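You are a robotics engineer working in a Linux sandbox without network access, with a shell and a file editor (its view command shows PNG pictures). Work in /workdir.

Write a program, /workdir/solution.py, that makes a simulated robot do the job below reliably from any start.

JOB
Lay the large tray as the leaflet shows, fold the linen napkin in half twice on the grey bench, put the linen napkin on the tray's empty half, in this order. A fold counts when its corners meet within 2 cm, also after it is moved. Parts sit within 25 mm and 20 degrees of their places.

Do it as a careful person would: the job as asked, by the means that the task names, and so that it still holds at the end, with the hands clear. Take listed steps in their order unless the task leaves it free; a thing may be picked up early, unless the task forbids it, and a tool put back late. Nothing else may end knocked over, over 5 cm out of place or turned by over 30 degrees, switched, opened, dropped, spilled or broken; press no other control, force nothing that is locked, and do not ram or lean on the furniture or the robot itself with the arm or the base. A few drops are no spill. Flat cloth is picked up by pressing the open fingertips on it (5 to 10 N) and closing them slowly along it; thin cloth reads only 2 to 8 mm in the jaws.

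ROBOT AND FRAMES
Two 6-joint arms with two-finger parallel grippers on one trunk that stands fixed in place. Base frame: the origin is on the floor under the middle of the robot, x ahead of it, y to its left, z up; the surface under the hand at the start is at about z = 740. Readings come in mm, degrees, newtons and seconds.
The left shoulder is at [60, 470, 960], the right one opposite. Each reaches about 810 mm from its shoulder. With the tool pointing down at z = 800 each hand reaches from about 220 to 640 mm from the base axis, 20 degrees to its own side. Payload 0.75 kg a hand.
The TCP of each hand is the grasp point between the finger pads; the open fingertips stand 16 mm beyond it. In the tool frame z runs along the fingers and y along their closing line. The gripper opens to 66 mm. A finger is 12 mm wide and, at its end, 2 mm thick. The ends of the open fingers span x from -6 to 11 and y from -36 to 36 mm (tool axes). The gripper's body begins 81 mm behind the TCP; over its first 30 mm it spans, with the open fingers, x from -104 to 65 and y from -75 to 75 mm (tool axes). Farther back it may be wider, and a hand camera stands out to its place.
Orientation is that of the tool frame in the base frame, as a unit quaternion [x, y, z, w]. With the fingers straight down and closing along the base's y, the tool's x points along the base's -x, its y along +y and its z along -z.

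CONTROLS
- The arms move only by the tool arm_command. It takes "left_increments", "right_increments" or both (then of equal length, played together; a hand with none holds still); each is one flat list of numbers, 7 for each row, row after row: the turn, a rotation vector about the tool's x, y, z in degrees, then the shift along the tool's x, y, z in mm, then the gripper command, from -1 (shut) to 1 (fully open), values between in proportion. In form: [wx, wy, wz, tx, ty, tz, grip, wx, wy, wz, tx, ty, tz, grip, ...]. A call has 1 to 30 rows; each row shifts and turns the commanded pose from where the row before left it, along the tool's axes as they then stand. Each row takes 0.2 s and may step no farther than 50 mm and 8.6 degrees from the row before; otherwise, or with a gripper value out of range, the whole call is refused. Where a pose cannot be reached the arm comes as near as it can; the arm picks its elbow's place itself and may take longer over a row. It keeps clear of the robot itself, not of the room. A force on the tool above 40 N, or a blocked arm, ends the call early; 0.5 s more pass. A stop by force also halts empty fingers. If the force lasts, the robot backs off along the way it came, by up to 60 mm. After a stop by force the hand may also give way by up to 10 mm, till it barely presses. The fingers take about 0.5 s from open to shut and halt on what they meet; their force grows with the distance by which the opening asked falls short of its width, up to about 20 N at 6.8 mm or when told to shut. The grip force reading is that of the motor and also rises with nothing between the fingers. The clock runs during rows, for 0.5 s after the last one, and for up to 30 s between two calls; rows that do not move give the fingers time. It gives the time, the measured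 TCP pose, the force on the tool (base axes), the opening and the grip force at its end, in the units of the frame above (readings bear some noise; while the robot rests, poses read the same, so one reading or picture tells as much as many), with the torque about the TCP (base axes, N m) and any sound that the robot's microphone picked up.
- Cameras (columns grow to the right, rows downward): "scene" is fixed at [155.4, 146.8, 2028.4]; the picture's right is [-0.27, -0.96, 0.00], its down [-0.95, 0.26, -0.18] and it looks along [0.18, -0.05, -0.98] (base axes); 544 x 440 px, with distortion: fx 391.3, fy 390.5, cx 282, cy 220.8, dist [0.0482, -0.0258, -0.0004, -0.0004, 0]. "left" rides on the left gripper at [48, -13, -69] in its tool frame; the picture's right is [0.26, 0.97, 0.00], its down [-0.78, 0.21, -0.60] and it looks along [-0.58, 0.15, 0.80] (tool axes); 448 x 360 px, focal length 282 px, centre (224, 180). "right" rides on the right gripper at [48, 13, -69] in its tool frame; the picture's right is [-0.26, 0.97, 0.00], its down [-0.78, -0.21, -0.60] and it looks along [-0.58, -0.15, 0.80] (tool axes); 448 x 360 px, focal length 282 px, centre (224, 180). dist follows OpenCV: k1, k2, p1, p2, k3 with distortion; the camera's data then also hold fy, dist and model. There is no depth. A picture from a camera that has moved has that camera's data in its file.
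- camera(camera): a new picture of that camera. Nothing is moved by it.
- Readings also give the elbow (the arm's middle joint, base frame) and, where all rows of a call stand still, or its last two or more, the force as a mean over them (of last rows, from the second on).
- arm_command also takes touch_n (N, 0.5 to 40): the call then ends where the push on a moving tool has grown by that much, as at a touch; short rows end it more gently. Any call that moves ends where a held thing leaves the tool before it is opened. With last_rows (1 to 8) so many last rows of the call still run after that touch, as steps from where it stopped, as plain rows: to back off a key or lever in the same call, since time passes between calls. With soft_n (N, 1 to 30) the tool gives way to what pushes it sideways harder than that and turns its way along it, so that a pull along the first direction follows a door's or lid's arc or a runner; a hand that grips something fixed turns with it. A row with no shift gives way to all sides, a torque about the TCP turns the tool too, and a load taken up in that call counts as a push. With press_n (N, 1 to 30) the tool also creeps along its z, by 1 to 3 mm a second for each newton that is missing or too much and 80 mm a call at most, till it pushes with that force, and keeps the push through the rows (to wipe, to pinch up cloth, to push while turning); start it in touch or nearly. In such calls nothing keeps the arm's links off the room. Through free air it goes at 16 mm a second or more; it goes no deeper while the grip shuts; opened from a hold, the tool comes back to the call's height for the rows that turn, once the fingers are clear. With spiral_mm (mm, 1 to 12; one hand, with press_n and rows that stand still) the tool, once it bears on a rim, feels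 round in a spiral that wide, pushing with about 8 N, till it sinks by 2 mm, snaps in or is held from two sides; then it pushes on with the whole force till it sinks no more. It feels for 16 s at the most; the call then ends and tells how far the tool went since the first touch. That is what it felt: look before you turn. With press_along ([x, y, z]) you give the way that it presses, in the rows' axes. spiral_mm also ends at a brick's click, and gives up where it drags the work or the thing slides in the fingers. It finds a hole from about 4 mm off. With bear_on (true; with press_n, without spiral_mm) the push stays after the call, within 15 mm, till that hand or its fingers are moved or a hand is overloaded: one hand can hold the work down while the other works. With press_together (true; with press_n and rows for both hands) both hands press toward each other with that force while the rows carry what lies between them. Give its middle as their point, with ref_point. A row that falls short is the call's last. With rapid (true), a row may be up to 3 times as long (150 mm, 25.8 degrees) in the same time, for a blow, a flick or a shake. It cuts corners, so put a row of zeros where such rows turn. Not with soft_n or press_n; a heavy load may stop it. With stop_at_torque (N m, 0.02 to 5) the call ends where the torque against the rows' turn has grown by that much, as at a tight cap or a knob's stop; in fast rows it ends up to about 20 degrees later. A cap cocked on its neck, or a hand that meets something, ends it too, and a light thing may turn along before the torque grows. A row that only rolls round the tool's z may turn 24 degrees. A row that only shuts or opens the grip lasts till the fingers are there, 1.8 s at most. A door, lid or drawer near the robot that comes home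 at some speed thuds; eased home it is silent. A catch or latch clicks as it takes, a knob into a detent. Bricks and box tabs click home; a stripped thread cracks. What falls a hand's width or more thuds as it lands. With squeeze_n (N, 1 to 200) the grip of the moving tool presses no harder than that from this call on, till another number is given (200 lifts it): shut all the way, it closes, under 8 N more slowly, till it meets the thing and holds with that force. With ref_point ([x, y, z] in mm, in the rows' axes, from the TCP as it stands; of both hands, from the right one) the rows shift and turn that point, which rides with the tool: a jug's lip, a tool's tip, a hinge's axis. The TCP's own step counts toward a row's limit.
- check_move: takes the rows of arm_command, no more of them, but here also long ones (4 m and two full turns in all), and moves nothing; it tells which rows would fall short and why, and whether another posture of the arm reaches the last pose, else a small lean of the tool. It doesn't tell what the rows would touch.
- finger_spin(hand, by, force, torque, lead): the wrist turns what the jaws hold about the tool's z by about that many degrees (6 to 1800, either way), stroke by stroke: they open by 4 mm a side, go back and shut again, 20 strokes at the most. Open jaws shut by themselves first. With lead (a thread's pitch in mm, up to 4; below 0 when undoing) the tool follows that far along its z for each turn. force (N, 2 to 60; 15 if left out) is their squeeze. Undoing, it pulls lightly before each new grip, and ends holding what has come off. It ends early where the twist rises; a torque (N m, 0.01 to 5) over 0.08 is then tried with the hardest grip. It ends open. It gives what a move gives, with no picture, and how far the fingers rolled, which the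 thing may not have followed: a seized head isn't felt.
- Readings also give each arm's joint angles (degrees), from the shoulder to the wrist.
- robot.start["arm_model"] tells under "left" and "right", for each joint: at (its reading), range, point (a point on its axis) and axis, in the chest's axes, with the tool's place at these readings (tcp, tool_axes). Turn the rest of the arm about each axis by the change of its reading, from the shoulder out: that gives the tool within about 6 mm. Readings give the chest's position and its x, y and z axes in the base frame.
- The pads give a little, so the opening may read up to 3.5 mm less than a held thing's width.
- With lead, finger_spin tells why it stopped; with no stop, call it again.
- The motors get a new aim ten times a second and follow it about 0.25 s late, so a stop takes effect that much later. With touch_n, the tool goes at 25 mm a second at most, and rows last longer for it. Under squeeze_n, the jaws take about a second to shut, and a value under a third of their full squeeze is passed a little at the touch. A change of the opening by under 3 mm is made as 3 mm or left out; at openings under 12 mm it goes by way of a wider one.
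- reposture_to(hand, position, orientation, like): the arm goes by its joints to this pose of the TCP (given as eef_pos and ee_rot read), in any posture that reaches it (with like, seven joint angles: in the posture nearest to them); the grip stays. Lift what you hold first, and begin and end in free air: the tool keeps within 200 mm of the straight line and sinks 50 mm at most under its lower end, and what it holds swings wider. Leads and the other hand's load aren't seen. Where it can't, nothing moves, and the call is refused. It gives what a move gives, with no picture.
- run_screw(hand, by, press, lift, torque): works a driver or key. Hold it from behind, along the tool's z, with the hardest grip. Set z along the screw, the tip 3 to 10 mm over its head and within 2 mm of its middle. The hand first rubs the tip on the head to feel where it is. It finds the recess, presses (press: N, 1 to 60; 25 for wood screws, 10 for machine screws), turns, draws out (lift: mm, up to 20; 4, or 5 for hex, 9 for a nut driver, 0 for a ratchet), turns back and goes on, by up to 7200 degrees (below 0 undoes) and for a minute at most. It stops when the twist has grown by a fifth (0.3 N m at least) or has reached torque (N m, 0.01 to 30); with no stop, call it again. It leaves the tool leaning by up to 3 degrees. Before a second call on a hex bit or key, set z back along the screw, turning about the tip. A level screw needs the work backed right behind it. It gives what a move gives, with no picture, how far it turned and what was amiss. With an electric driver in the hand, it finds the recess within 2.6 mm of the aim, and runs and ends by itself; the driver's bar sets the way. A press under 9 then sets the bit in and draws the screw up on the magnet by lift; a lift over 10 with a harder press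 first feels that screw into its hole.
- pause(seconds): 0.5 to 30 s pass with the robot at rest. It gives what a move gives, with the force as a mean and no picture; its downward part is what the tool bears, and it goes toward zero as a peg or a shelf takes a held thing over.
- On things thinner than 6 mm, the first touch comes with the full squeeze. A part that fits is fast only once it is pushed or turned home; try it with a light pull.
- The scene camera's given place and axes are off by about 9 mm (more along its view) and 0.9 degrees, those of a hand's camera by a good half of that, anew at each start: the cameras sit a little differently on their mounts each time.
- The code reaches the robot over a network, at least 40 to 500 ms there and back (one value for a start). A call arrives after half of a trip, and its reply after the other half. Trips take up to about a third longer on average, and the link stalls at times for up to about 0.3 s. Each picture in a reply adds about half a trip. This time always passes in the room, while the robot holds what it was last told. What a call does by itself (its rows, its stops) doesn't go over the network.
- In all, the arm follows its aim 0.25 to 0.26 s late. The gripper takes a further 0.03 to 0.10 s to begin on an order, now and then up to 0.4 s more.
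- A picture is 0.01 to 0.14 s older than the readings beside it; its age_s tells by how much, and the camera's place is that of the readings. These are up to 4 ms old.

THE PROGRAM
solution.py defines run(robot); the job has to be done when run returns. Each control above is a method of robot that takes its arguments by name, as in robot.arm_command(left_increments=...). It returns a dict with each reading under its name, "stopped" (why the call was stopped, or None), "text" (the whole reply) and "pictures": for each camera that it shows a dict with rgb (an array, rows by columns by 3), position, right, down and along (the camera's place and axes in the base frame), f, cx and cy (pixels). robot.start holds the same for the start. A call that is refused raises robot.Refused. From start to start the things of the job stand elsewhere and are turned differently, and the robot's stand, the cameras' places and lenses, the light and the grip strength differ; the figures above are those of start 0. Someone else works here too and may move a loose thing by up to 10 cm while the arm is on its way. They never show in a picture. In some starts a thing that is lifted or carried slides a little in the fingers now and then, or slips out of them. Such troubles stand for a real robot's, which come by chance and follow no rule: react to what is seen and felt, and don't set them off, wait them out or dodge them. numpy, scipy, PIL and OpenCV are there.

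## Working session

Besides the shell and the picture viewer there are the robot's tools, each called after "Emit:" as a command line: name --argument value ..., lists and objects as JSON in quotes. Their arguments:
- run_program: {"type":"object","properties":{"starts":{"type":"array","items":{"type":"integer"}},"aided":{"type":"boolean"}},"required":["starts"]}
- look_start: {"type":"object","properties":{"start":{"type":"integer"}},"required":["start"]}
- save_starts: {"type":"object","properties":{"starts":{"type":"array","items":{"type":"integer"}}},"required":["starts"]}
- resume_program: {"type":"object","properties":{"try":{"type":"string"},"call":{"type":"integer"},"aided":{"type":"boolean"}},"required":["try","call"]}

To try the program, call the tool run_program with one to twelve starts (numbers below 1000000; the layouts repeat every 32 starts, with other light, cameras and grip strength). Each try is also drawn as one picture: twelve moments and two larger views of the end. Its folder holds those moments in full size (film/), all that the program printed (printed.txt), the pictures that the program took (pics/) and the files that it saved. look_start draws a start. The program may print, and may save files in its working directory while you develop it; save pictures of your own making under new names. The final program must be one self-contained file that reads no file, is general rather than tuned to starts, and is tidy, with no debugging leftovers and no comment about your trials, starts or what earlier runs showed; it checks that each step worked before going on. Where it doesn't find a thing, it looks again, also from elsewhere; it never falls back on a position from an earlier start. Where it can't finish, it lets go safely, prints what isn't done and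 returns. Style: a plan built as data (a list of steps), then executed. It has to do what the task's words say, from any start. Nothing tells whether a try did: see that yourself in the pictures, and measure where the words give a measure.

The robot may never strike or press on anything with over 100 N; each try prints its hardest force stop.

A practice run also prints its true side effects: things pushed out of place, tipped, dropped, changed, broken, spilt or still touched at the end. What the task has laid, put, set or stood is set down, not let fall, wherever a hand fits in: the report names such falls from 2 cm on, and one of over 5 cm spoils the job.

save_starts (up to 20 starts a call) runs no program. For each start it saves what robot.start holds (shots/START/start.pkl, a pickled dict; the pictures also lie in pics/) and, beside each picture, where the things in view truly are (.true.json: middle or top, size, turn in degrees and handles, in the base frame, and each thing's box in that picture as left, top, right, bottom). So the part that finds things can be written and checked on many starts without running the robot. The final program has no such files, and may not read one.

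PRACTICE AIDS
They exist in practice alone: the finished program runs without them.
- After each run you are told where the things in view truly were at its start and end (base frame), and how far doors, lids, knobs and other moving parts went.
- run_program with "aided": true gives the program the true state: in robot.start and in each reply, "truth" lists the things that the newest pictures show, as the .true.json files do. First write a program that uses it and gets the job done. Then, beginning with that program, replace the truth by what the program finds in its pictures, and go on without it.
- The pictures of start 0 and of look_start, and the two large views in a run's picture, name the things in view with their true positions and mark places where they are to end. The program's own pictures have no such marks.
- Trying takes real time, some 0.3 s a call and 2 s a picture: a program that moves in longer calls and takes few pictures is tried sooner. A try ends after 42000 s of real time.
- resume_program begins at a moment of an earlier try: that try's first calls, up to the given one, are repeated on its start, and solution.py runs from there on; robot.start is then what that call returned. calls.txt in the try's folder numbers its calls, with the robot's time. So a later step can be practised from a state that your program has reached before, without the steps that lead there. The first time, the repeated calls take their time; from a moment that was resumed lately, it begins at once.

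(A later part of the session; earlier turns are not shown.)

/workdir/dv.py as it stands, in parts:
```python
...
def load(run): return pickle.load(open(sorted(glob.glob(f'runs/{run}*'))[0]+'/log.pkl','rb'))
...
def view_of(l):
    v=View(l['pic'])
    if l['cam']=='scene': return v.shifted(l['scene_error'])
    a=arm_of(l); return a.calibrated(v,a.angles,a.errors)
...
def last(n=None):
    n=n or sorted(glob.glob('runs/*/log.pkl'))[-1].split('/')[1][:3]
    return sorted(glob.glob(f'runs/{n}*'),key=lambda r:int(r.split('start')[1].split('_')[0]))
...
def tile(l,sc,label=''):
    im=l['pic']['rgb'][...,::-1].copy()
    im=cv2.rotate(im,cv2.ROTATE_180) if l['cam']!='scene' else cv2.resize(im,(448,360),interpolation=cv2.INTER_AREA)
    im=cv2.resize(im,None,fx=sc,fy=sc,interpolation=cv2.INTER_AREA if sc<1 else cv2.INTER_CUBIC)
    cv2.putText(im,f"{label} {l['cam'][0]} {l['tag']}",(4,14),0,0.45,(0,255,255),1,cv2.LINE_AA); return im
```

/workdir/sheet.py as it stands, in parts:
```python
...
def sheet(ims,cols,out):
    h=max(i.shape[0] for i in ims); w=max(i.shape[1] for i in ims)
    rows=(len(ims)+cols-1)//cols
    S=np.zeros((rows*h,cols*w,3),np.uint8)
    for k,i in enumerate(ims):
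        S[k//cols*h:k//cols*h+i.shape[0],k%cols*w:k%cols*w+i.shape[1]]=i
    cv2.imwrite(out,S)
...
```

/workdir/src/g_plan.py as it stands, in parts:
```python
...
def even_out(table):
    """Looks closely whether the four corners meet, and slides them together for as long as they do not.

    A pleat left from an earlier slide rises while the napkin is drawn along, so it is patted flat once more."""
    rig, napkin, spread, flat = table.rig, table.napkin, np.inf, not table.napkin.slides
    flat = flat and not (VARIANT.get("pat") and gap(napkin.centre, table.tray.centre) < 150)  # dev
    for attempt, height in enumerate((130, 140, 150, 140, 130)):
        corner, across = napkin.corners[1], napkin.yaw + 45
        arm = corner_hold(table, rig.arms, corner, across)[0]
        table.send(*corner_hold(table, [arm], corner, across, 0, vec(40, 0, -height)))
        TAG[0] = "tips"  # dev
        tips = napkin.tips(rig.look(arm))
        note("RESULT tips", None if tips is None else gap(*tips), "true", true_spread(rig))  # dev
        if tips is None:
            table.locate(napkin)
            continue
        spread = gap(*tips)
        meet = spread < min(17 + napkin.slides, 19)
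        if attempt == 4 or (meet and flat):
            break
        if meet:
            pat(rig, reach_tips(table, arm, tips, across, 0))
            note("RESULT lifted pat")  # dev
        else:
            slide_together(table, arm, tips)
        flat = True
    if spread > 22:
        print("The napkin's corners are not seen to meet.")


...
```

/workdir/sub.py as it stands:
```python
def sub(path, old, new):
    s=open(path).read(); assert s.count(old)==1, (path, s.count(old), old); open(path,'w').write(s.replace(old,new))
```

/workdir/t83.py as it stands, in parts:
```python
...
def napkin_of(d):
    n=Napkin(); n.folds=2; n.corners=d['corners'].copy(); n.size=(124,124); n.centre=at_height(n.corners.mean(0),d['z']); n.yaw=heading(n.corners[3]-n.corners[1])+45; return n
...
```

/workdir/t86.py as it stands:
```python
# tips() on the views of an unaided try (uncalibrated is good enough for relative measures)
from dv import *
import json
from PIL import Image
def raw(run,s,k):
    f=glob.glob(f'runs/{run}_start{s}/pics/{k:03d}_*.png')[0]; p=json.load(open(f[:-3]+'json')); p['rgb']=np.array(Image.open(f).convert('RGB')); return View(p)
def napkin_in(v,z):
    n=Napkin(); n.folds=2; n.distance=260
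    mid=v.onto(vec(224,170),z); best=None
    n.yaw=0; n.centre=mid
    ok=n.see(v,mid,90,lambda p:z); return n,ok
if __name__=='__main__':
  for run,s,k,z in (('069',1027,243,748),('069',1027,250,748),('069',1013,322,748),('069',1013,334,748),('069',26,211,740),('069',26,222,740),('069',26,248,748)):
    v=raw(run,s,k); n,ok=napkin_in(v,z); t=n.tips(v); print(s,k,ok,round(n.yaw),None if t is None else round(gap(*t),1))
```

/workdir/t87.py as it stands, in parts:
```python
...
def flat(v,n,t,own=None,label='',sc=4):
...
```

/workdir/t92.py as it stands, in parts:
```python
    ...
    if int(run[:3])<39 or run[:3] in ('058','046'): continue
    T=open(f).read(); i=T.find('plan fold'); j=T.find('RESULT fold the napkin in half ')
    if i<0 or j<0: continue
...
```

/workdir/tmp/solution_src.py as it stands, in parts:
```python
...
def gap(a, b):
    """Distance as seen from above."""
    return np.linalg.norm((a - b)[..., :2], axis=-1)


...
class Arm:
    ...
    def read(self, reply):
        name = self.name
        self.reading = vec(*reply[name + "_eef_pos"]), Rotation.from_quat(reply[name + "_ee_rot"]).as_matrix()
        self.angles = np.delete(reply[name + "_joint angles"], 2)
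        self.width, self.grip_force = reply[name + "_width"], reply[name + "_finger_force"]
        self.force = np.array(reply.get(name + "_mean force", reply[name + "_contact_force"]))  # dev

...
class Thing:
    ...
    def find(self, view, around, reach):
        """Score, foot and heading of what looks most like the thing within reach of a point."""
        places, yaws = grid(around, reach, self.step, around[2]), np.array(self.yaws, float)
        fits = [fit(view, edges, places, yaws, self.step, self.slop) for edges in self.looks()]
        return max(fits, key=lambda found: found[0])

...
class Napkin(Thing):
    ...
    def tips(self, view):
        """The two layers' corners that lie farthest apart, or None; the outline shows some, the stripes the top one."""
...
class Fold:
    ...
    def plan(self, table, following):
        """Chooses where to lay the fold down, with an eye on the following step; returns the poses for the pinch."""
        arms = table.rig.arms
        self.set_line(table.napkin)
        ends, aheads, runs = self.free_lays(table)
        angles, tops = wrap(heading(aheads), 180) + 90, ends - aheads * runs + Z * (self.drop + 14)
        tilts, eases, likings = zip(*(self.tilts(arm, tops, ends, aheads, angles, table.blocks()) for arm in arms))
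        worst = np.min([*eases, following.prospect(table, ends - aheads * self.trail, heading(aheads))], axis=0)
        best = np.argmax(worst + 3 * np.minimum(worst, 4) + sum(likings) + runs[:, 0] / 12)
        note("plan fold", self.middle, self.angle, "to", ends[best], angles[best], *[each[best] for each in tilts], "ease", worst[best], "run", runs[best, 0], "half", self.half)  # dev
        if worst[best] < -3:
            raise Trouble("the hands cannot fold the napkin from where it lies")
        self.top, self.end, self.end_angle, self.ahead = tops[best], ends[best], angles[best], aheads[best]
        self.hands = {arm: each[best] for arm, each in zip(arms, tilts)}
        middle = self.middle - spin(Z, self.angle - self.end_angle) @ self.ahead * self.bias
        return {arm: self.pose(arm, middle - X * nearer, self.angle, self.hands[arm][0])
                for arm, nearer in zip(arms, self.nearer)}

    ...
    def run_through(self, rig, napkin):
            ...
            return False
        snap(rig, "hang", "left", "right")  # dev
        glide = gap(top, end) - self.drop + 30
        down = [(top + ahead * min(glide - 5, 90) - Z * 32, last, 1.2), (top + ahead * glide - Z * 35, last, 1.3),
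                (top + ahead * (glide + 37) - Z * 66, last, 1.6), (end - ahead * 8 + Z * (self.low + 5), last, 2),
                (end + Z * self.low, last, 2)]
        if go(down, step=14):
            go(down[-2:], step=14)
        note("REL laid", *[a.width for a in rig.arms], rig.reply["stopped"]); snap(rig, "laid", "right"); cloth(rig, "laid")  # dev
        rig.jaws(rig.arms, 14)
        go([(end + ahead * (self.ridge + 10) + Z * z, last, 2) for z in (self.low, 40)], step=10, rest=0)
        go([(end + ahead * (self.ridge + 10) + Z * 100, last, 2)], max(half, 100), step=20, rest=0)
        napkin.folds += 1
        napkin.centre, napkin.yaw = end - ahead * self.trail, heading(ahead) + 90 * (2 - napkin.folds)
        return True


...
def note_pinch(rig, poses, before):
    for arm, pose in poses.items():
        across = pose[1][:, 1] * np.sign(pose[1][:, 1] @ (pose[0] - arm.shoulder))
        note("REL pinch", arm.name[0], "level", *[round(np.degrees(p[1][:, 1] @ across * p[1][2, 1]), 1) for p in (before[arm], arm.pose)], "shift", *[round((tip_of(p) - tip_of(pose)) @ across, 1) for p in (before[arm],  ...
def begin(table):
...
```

```bash
cd /workdir && cat t83.py | head -40; cat t87.py | head -30; ls -la tmp/tips*.pkl
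```

```text
from dv import *
D=pickle.load(open('tmp/tips2.pkl','rb'))
def napkin_of(d):
    n=Napkin(); n.folds=2; n.corners=d['corners'].copy(); n.size=(124,124); n.centre=at_height(n.corners.mean(0),d['z']); n.yaw=heading(n.corners[3]-n.corners[1])+45; return n
if __name__=='__main__':
    by={}
    for d in D: by.setdefault((d['run'],d['s']),[]).append(d)
    first=[];inc=[];sl=[]
    for k,ds in by.items():
        sp=[pdist(d['own']).max() for d in ds]
        if int(k[0])>=47 and ds[0]['stage']==0: first.append(sp[0])
        for a,b,x,y in zip(ds,ds[1:],sp,sp[1:]):
            if a['stage']==0 and b['stage']==1: inc.append((y-x,x,y,k))
            if b['slid']: sl.append((k,a['stage'],a['seen'],x,y,pdist(b['own'][:,:2]).max(),np.ptp(b['own'][:,2]),b['seen']))
    print('after F2',np.sort(first).round().astype(int).tolist())
    print('drag adds',np.sort([i[0] for i in inc]).round().astype(int).tolist())
    print([ (k,round(x),round(y)) for _,x,y,k in inc if y>19])
    print(len(sl),'slides; z range after',np.sort([s[6] for s in sl]).round().astype(int).tolist())
    for s in sl:
        if s[4]>18: print(s[0],s[1],f'seen {s[2]} true {s[3]:.0f} > {s[4]:.0f} (2D {s[5]:.0f}, dz {s[6]:.0f}) seen {s[7]}')
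from t86 import *
def flat(v,n,t,own=None,label='',sc=4):
    R=spin(Z,n.yaw); u=np.arange(-30,70,1/sc); w=np.arange(30,-70,-1/sc); c=n.corners[1].copy()
    pts=c-Z+np.stack([*np.meshgrid(u,w),np.zeros((len(w),len(u)))],-1)@R.T
    im=np.nan_to_num(sample(v.rgb,v.project(pts)))[...,::-1]; im=(np.clip(im/np.percentile(im,99),0,1)**1.8*240).astype(np.uint8).copy()
    px=lambda p:(((p-c)@R)[...,:2]*[sc,-sc]+30*sc)
    if own is not None: dots(im,px(own),(0,0,255),1,3)
    if t is not None: dots(im,px(n.dbg),(255,0,0),1,.5); dots(im,px(t),(0,200,0),1,4)
    if hasattr(n,'dbg2'): dots(im,px(n.dbg2),(0,200,255),1,2)
    cv2.putText(im,label,(4,14),0,0.5,(0,255,255),1,cv2.LINE_AA); return im
if __name__=='__main__':
  ims=[]
  for run,s,k,z in (('069',1027,243,748),('069',1013,322,748),('069',1013,334,748),('069',26,211,740),('069',26,222,740),('069',26,248,748)):
    v=raw(run,s,k); n,ok=napkin_in(v,z); t=n.tips(v); ims.append(flat(v,n,t,None,f'{s}:{k} {None if t is None else round(gap(*t))}'))
  sheet(ims,3,'tmp/a.png')
-rw-r--r-- 1 agent agent 163131472 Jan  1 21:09 tmp/tips.pkl
-rw-r--r-- 1 agent agent 194954299 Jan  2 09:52 tmp/tips2.pkl
```

```bash
cd /workdir && grep -l "tips2.pkl','wb'" *.py; cat $(grep -l "tips2.pkl','wb'" *.py | head -1)
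```

```text
t82.py
# dataset of all 'tips' views with napkin state, all dev runs from 039 on
from dv import *
import re
def nums(s): return [float(x) for x in re.findall(r'-?\d+\.?\d*',s)]
D=[]
for r in sorted(glob.glob('runs/*/log.pkl')):
    r=r[:-8]; run=r.split('/')[1][:3]
    if int(run)<39 or 42<=int(run)<=45: continue
    s=r.split('start')[1]
    L=pickle.load(open(r+'/log.pkl','rb')); N=open(r+'/notes.txt').read().split('\n')
    pos={int(l.split()[1]):k for k,l in enumerate(N) if l.startswith('pic ')}
    n=0
    for i,l in enumerate(L):
        if l['tag']!='tips': continue
        t=thing(l['truth'],'linen napkin')
        if not t: continue
        before=N[:pos[i]]
        try:
            c=A(nums([x for x in before if x.startswith('corners')][-1].split(']] ')[0])[:8]).reshape(4,2)
            z=nums([x for x in before if x.startswith('see napkin')][-1])[3]
            j=max(k for k in range(i) if L[k]['tag'].startswith('locate nap'))
        except Exception as e: continue
        stage=int(any(x.startswith('RESULT carry') for x in before))
        slid=L[i-1]['tag'] in ('slid','lifted')
        m=re.match(r'RESULT tips (\S+)',N[pos[i]+1]) if pos[i]+1<len(N) else None
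        D.append(dict(s=s,run=run,i=i,n=n,l=l,corners=np.c_[c,np.full(4,z+2.5)],z=z,own=A(t['own_corners']),stage=stage,slid=slid,seen=m and m[1],top=t['top_z'])); n+=1
pickle.dump(D,open('tmp/tips2.pkl','wb')); print(len(D))
```

```bash
cd /workdir && sed -e "s/if int(run)<39 or 42<=int(run)<=45: continue/if int(run)<105: continue/" -e "s/tips2.pkl/tips3.pkl/" t82.py > t105.py && python3 t105.py && cat > t106.py <<'E'
from t83 import *
from t87 import flat
D3=pickle.load(open('tmp/tips3.pkl','rb'))
ims=[]
for d in D3:
    n=napkin_of(d); v=view_of(d['l']); t=n.tips(v); t3=pdist(d['own']).max(); t2=pdist(d['own'][:,:2]).max()
    if t is None: continue
    if t3>17.5 and gap(*t)<t3-2 or gap(*t)>t3+3.5: ims.append(flat(v,n,t,d['own'],f"{d['s']}:{d['i']} {t2:.0f}/{t3:.0f} seen {gap(*t):.0f}",3.3))
print(len(ims)); sheet(ims[:15],5,'tmp/a.png')
E
python3 t106.py
```

```text
74
13
```

View /workdir/tmp/a.png

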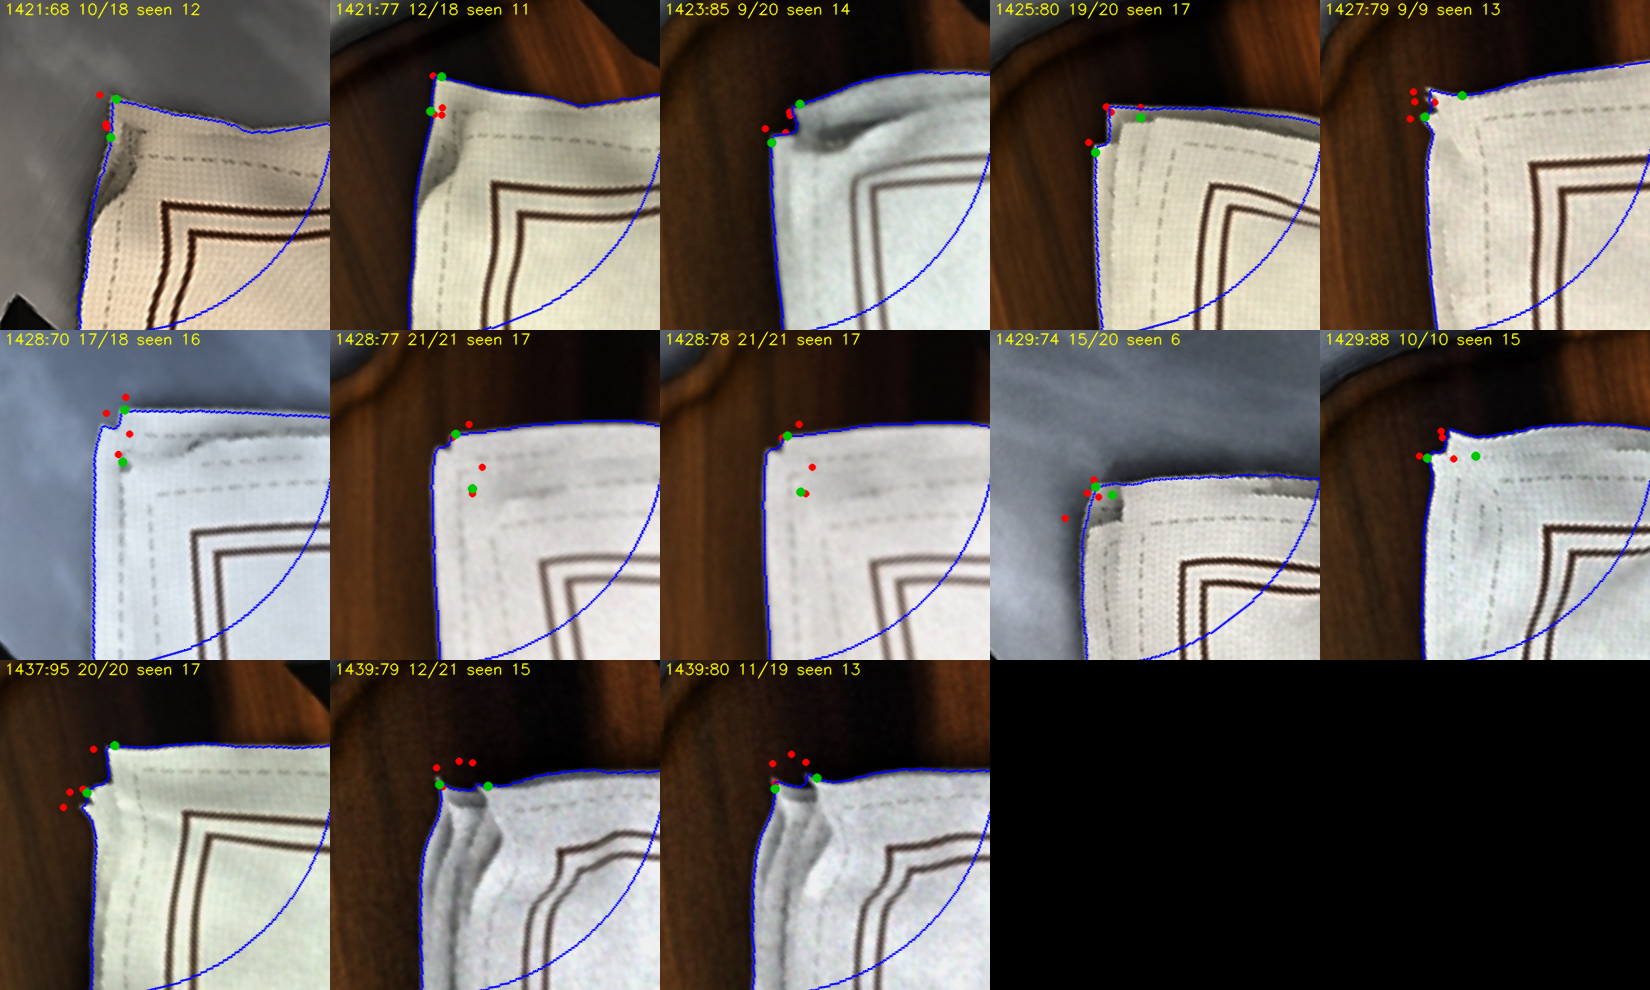

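```bash
cd /workdir && python3 - <<'E'
from sub import sub
sub('src/g_plan.py','min(17 + napkin.slides, 19)','min(15.5 + napkin.slides, 19)')
E
cat > t107.py <<'E'
from dv import *
import re
ims=[]
for run in ('084','105','106'):
  for r in last(run):
    N=open(r+'/notes.txt').read().split('\n')
    p=[i for i,l in enumerate(N) if l.startswith('plan fold') and float(l.split()[-1])>100]
    i=p[-1]; m=re.findall(r'\[([^\]]*)\]',N[i]); tl=[[float(x) for x in a.split()] for a in m[2:4]]
    w=[l.split(' w ')[1].split()[0] for l in N[i:] if l.startswith('REL pinch')][:2]
    up=[l[7:15] for l in N[i:] if l.startswith(('REL up','REL laid'))][:2]
    res=[l[l.find('['):] for l in N[i:] if l.startswith('RESULT fold the napkin in half ') and 'again' not in l]
    print(r[-4:],m[0][:12],m[1][:10],tl,N[i].split('ease')[1][:6],w,up,res)
    L=pickle.load(open(r+'/log.pkl','rb'))
    h=[l for l in L if l['tag']=='hang' and l['cam']=='left']
    if h and tl[0][0]!=tl[0][1]: ims.append(tile(h[0],0.9,r[-4:]+str(tl[0][:2])))
sheet(ims[:12],4,'tmp/a.png')
E
python3 t107.py
```

```text
1284  481.7 -101. 440.  40.  [[12.0, 0.0, 30.0, -30.0], [12.0, 12.0, 30.0, 30.0]]  4.0 r ['1.8', '1.8'] ['1.8 1.8 ', 'd 1.8 1.'] ['[11.0, 3.0, 3.0, 11.0]']
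1286 454.  -98.3  440.  60.  [[8.0, -4.0, 30.0, -20.0], [20.0, 20.0, 30.0, 20.0]]  4.0 r ['2.1', '3.4'] ['1.8 1.8 ', 'd 1.8 1.'] ['[9.0, 10.0, 10.0, 9.0]']
1289 446.6  38.5  440.  60.  [[8.0, -4.0, 30.0, -20.0], [20.0, 20.0, 30.0, 20.0]]  4.0 r ['1.7', '2.5'] ['1.7 2.0 ', 'd 1.7 2.'] ['[5.0, 8.0, 8.0, 5.0]']
1292 492.7 -77.7  420.  60.  [[8.0, 8.0, 30.0, -30.0], [12.0, 12.0, 30.0, 30.0]]  7.46  ['3.7', '1.8'] ['1.8 1.6 ', 'd 1.8 1.'] ['[10.0, 7.0, 7.0, 10.0]']
1295 445.8  50.1  420.  60.  [[8.0, 8.0, 30.0, -30.0], [12.0, 12.0, 30.0, 30.0]]  7.6 r ['1.6', '0.0'] ['1.6 1.8 ', 'd 1.6 1.'] ['[14.0, 39.0, 39.0, 14.0]']
1297 430.  -16.9  440.  60.  [[8.0, -4.0, 30.0, -20.0], [20.0, 20.0, 30.0, 20.0]]  4.0 r ['1.7', '1.8'] ['1.7 1.7 ', 'd 1.6 1.'] ['[4.0, 5.0, 5.0, 4.0]']
1298 523.3  57.6  440.  60.  [[8.0, -4.0, 10.0, -30.0], [28.0, 28.0, 30.0, 20.0]]  3.81  ['2.3', '1.6'] ['1.6 1.6 ', 'd 1.6 1.'] ['[2.0, 3.0, 3.0, 2.0]']
1300 447.8 -52.9  420.  60.  [[8.0, 8.0, 30.0, -30.0], [12.0, 12.0, 30.0, 30.0]]  7.55  ['2.4', '3.1'] ['1.7 1.7 ', 'd 1.7 1.'] ['[3.0, 4.0, 4.0, 3.0]']
1301 501.   -3.9  450.  80.  [[8.0, -4.0, 20.0, -30.0], [12.0, 12.0, 40.0, 30.0]]  1.0 r ['2.0', '2.3'] ['2.0 1.7 ', 'd 2.0 1.'] ['[2.0, 2.0, 2.0, 2.0]']
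1305 495.2  14.5  440.  60.  [[8.0, -4.0, 30.0, -20.0], [20.0, 20.0, 30.0, 20.0]]  4.0 r ['1.7', '2.0'] ['1.7 2.0 ', 'd 1.7 2.'] ['[2.0, 4.0, 4.0, 2.0]']
1307 450.9 -95.8  440.  60.  [[8.0, -4.0, 30.0, -20.0], [20.0, 20.0, 30.0, 20.0]]  4.0 r ['1.9', '2.5'] ['1.9 1.7 ', 'd 1.9 1.'] ['[13.0, 2.0, 2.0, 13.0]']
1310 393.4  39.8  420.  60.  [[8.0, 8.0, 30.0, -30.0], [12.0, 12.0, 30.0, 30.0]]  7.84  ['1.9', '2.7'] ['1.9 1.9 ', 'd 1.7 1.'] ['[2.0, 6.0, 6.0, 2.0]']
1416 451.9 -52.1  420.  60.  [[8.0, 8.0, 30.0, -30.0], [12.0, 12.0, 30.0, 30.0]]  7.7 r ['1.8', '1.8'] ['1.5 1.8 ', 'd 1.5 1.'] ['[4.0, 2.0, 2.0, 4.0]']
1417 441.9  39.8  420.  60.  [[8.0, 8.0, 30.0, -30.0], [12.0, 12.0, 30.0, 30.0]]  8.09  ['2.4', '1.8'] ['1.8 1.8 ', 'd 1.8 1.'] ['[5.0, 17.0, 17.0, 5.0]']
1418 379.8 -52.3  420.  60.  [[8.0, 8.0, 30.0, -30.0], [12.0, 12.0, 30.0, 30.0]]  7.82  ['1.7', '1.7'] ['1.7 1.8 ', 'd 1.7 1.'] ['[7.0, 5.0, 5.0, 7.0]']
1419 379.3  10.4  420.  60.  [[8.0, 8.0, 30.0, -30.0], [12.0, 12.0, 30.0, 30.0]]  8.51  ['1.6', '1.6'] ['1.6 1.6 ', 'd 1.6 1.'] ['[5.0, 4.0, 4.0, 5.0]']
1420 493.2 -78.9  440.  60.  [[8.0, -4.0, 30.0, -20.0], [20.0, 20.0, 30.0, 20.0]]  4.0 r ['1.7', '1.7'] ['1.7 1.7 ', 'd 1.7 1.'] ['[8.0, 6.0, 6.0, 8.0]']
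1421 469.2 -80.8  440.  60.  [[8.0, 4.0, 30.0, -30.0], [20.0, 20.0, 30.0, 20.0]]  4.67  ['1.6', '1.6'] ['1.6 1.6 ', 'd 1.6 1.'] ['[6.0, 5.0, 5.0, 6.0]']
1422 372.3 -51.3  420.  60.  [[8.0, 8.0, 30.0, -30.0], [12.0, 12.0, 30.0, 30.0]]  7.79  ['1.9', '1.9'] ['1.9 1.9 ', 'd 1.9 1.'] ['[2.0, 2.0, 2.0, 2.0]']
1423 448.8  47.7  420.  60.  [[8.0, 8.0, 30.0, -30.0], [12.0, 12.0, 30.0, 30.0]]  7.74  ['1.8', '2.2'] ['1.5 2.0 ', 'd 1.5 2.'] ['[12.0, 3.0, 3.0, 12.0]']
1424 396.1  44.7  420.  60.  [[8.0, 8.0, 30.0, -30.0], [12.0, 12.0, 30.0, 30.0]]  8.22  ['1.8', '2.7'] ['1.8 1.8 ', 'd 1.8 1.'] ['[4.0, 5.0, 5.0, 4.0]']
1425 432.8 -11.   420.  60.  [[8.0, 8.0, 30.0, -30.0], [12.0, 12.0, 30.0, 30.0]]  8.1 r ['1.8', '1.8'] ['1.8 1.8 ', 'd 1.8 1.'] ['[6.0, 2.0, 2.0, 6.0]']
1426 526.8  56.2  440.  60.  [[8.0, -4.0, 10.0, -30.0], [28.0, 28.0, 30.0, 20.0]]  3.92  ['2.2', '1.9'] ['1.9 1.9 ', 'd 1.9 1.'] ['[10.0, 9.0, 9.0, 10.0]']
1427 423.  -48.8  420.  60.  [[8.0, 8.0, 30.0, -30.0], [12.0, 12.0, 30.0, 30.0]]  7.97  ['2.0', '3.9'] ['2.0 1.6 ', 'd 2.0 1.'] ['[11.0, 7.0, 7.0, 11.0]']
1428 445.9 -53.8  420.  60.  [[8.0, 8.0, 30.0, -30.0], [12.0, 12.0, 30.0, 30.0]]  7.7 r ['1.8', '1.9'] ['1.8 1.8 ', 'd 1.6 1.'] ['[8.0, 11.0, 11.0, 8.0]']
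1429 502.  -11.2  450.  80.  [[8.0, -4.0, 20.0, -30.0], [12.0, 12.0, 40.0, 30.0]]  1.0 r ['1.6', '1.6'] ['1.6 1.6 ', 'd 1.6 1.'] ['[7.0, 9.0, 9.0, 7.0]']
1430 379.2 -40.   420.  60.  [[8.0, 8.0, 30.0, -30.0], [12.0, 12.0, 30.0, 30.0]]  7.79  ['1.8', '2.0'] ['1.8 2.0 ', 'd 1.8 2.'] ['[1.0, 3.0, 3.0, 1.0]']
1431 424.8  21.9  420.  60.  [[8.0, 8.0, 30.0, -30.0], [12.0, 12.0, 30.0, 30.0]]  7.96  ['1.6', '2.8'] ['1.6 1.6 ', 'd 1.6 1.'] ['[14.0, 11.0, 11.0, 14.0]']
1432 393.3  96.9  420.  60.  [[8.0, 8.0, 30.0, -30.0], [12.0, 12.0, 30.0, 30.0]]  7.99  ['1.8', '2.9'] ['1.8 2.1 ', 'd 1.8 2.'] ['[3.0, 4.0, 4.0, 3.0]']
1433 492.4   9.9  440.  60.  [[8.0, -4.0, 30.0, -20.0], [20.0, 20.0, 30.0, 20.0]]  4.0 r ['2.6', '2.6'] ['1.6 1.9 ', 'd 1.6 1.'] ['[7.0, 9.0, 9.0, 7.0]']
1434 414.5  -0.2  420.  60.  [[8.0, 8.0, 30.0, -30.0], [12.0, 12.0, 30.0, 30.0]]  7.68  ['1.7', '3.3'] ['1.7 1.7 ', 'd 1.7 1.'] ['[7.0, 5.0, 5.0, 7.0]']
1435 451.5 -95.6  440.  60.  [[8.0, -4.0, 30.0, -20.0], [20.0, 20.0, 30.0, 20.0]]  4.0 r ['1.5', '1.8'] ['0.0 1.8 '] []
1436  379.9 -146. 420.  60.  [[8.0, 8.0, 30.0, -30.0], [12.0, 12.0, 30.0, 30.0]]  7.82  ['1.7', '3.6'] ['1.7 1.7 ', 'd 1.7 1.'] ['[1.0, 10.0, 10.0, 1.0]']
1437 457.4  46.6  440.  60.  [[8.0, -4.0, 30.0, -20.0], [20.0, 20.0, 30.0, 20.0]]  4.0 r ['4.2', '1.8'] ['1.8 1.8 ', 'd 1.8 1.'] ['[2.0, 1.0, 1.0, 2.0]']
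1438 398.9  34.1  440.  60.  [[8.0, -4.0, 30.0, -20.0], [20.0, 20.0, 30.0, 20.0]]  4.0 r ['1.7', '1.7'] ['1.7 1.7 ', 'd 1.7 1.'] ['[5.0, 4.0, 4.0, 5.0]']
1439 489.  -47.1  420.  60.  [[8.0, 8.0, 30.0, -30.0], [12.0, 12.0, 30.0, 30.0]]  7.88  ['1.7', '2.0'] ['1.7 1.9 ', 'd 1.7 1.'] ['[4.0, 2.0, 2.0, 4.0]']
```

View /workdir/tmp/a.png

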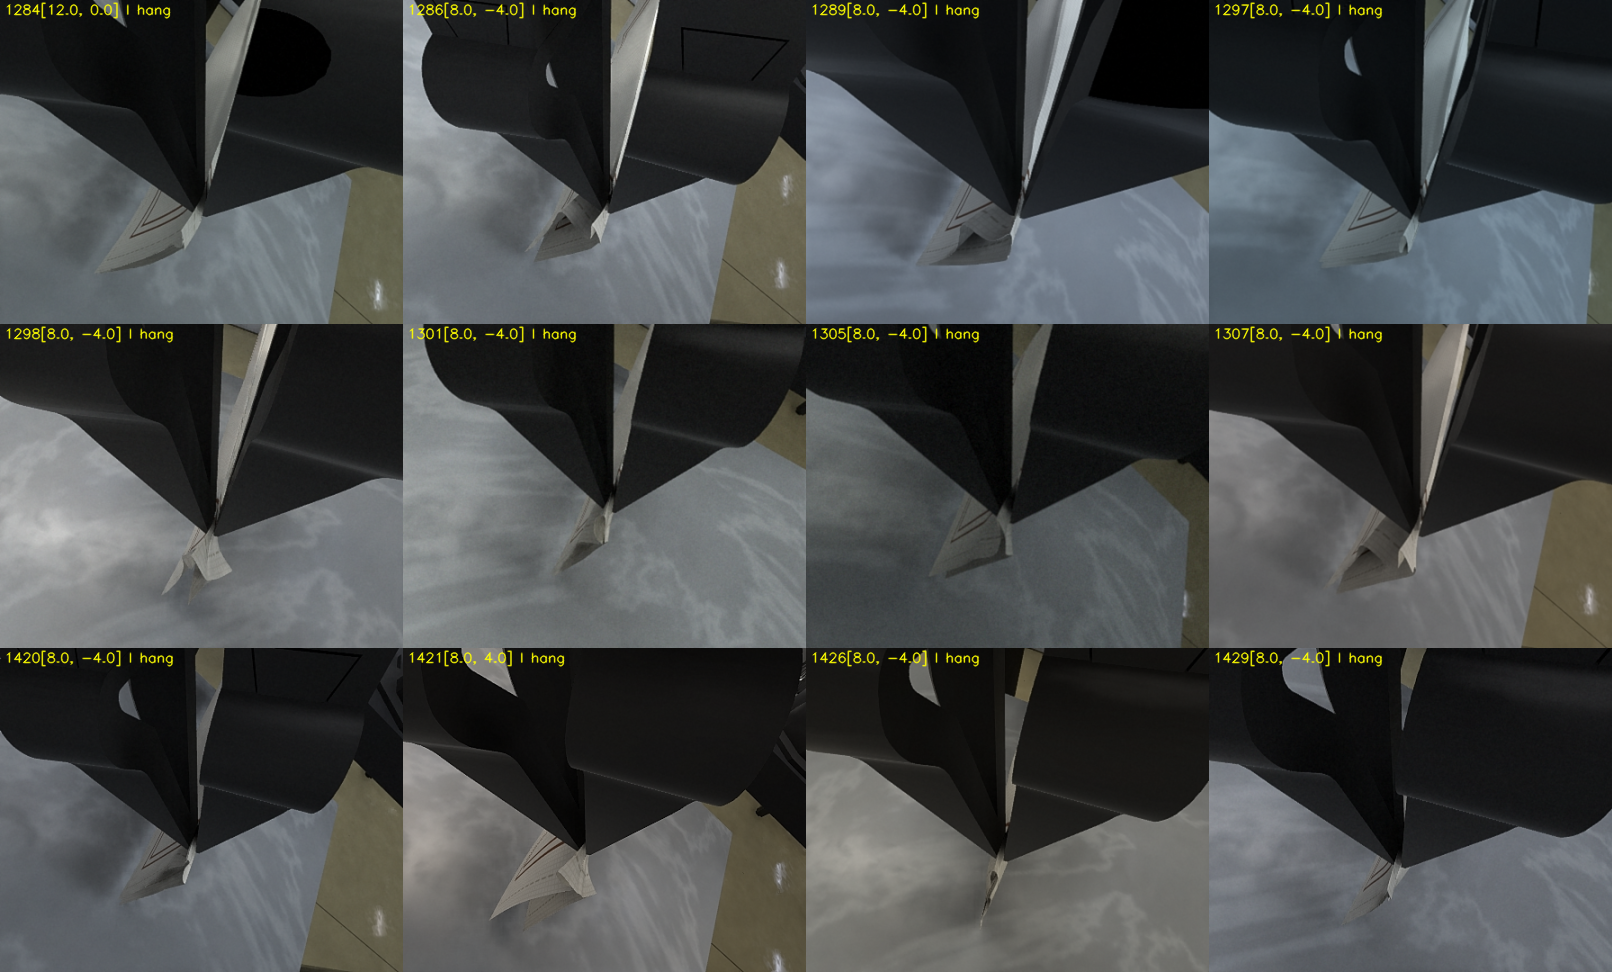

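```bash
cd /workdir && sed -i '/VARIANT.get("pat")/d' src/g_plan.py && ./mk.sh final && cp solution.py final_107.py && cp -r src src_107 && diff final_094.py solution.py; awk 'length>120' solution.py | wc -l; python3 -m pyflakes solution.py 2>&1 | head; wc -l solution.py
```

```text
770c770,771
<         shaded = (likeness(white) > 0.2) & (likeness(ndimage.gaussian_filter(tint[..., 1], 1.2)) > 0.7)
---
>         tinted = likeness(ndimage.gaussian_filter(tint[..., 1], 1.2)) > 0.8
>         shaded = tinted & (white > 0.35 * np.median(white[inside]))
789c790,793
<         tips, ahead = points[cloth & (share < 0.44) & (away < 36)], np.where(cloth, points @ outward, -np.inf)
---
>         inward = np.stack(np.gradient(share), -1)
>         pointing_out = inward @ outward[:2] < -0.72 * np.linalg.norm(inward, axis=-1)
>         tips = points[cloth & pointing_out & (share < 0.44) & (away < 36)]
>         ahead = np.where(cloth, points @ outward, -np.inf)
1442c1446
<     opening, depth, aside = 44, 34, 22
---
>     opening, depth, aside = 28, 18, 17
1454c1458
<         grips, yaws = middles + spin(Z, creases) @ vec(62, self.aside - 54, 0), creases + 10
---
>         grips, yaws = middles + spin(Z, creases) @ vec(68, self.aside - 54, 0), creases + 10
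1509c1513,1517
<         return pinch(rig, poses, self.opening, 5, -self.outward * 0.55)
---
>         """After a pinch that comes up empty, the next one takes in more of the corner."""
>         if pinch(rig, poses, self.opening, 5, -self.outward * 0.55):
>             return True
>         self.opening, self.depth = self.opening + 4, self.depth + 4
>         return False
1538a1547,1561
> def reach_tips(table, arm, tips, across, opening):
>     """Takes the hand over the napkin's open corner; returns its pose for pressing on the tips there."""
>     _, pose = corner_hold(table, [arm], tips.mean(0) + polar(table.napkin.yaw - 45) * 6.5, across)
>     table.send(arm, (pose[0] + Z * 60, pose[1]), opening)
>     return {arm: pose}
> 
> 
> def pat(rig, poses):
>     """Presses a pleat flat with the shut fingertips."""
>     rig.jaws(poses, 0)
>     descend(rig, poses, 0)
>     press(rig, poses, 7)
>     hold_above(rig, poses, 40, 8)
> 
> 
1542,1551c1565,1570
<     _, pose = corner_hold(table, [arm], tips.mean(0) + polar(table.napkin.yaw - 45) * 6.5, heading(tips[1] - tips[0]))
<     table.send(arm, (pose[0] + Z * 60, pose[1]), opening)
<     descend(rig, {arm: pose}, opening)
<     press(rig, {arm: pose}, 7)
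<     rig.jaws([arm], *np.linspace(opening, 13.5, int(opening / 4) - 2)[1:])
<     hold_above(rig, {arm: pose}, 40, 8)
<     rig.jaws([arm], 0)
<     descend(rig, {arm: pose}, 0)
<     press(rig, {arm: pose}, 7)
<     hold_above(rig, {arm: pose}, 40, 8)
---
>     poses = reach_tips(table, arm, tips, heading(tips[1] - tips[0]), opening)
>     descend(rig, poses, opening)
>     press(rig, poses, 7)
>     rig.jaws(poses, *np.linspace(opening, 13.5, int(opening / 4) - 2)[1:])
>     hold_above(rig, poses, 40, 8)
>     pat(rig, poses)
1578,1579c1597,1600
<     """Looks closely whether the four corners meet, and slides them together for as long as they do not."""
<     rig, napkin, spread = table.rig, table.napkin, np.inf
---
>     """Looks closely whether the four corners meet, and slides them together for as long as they do not.
> 
>     A pleat left from an earlier slide rises while the napkin is drawn along, so it is patted flat once more."""
>     rig, napkin, spread, flat = table.rig, table.napkin, np.inf, not table.napkin.slides
1589c1610,1611
<         if attempt == 4 or spread < min(15 + 1.5 * napkin.slides, 18):
---
>         meet = spread < min(15.5 + napkin.slides, 19)
>         if attempt == 4 or (meet and flat):
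1591c1613,1617
<         slide_together(table, arm, tips)
---
>         if meet:
>             pat(rig, reach_tips(table, arm, tips, across, 0))
>         else:
>             slide_together(table, arm, tips)
>         flat = True
0
python3.13: No module named pyflakes
1702 solution.py
```

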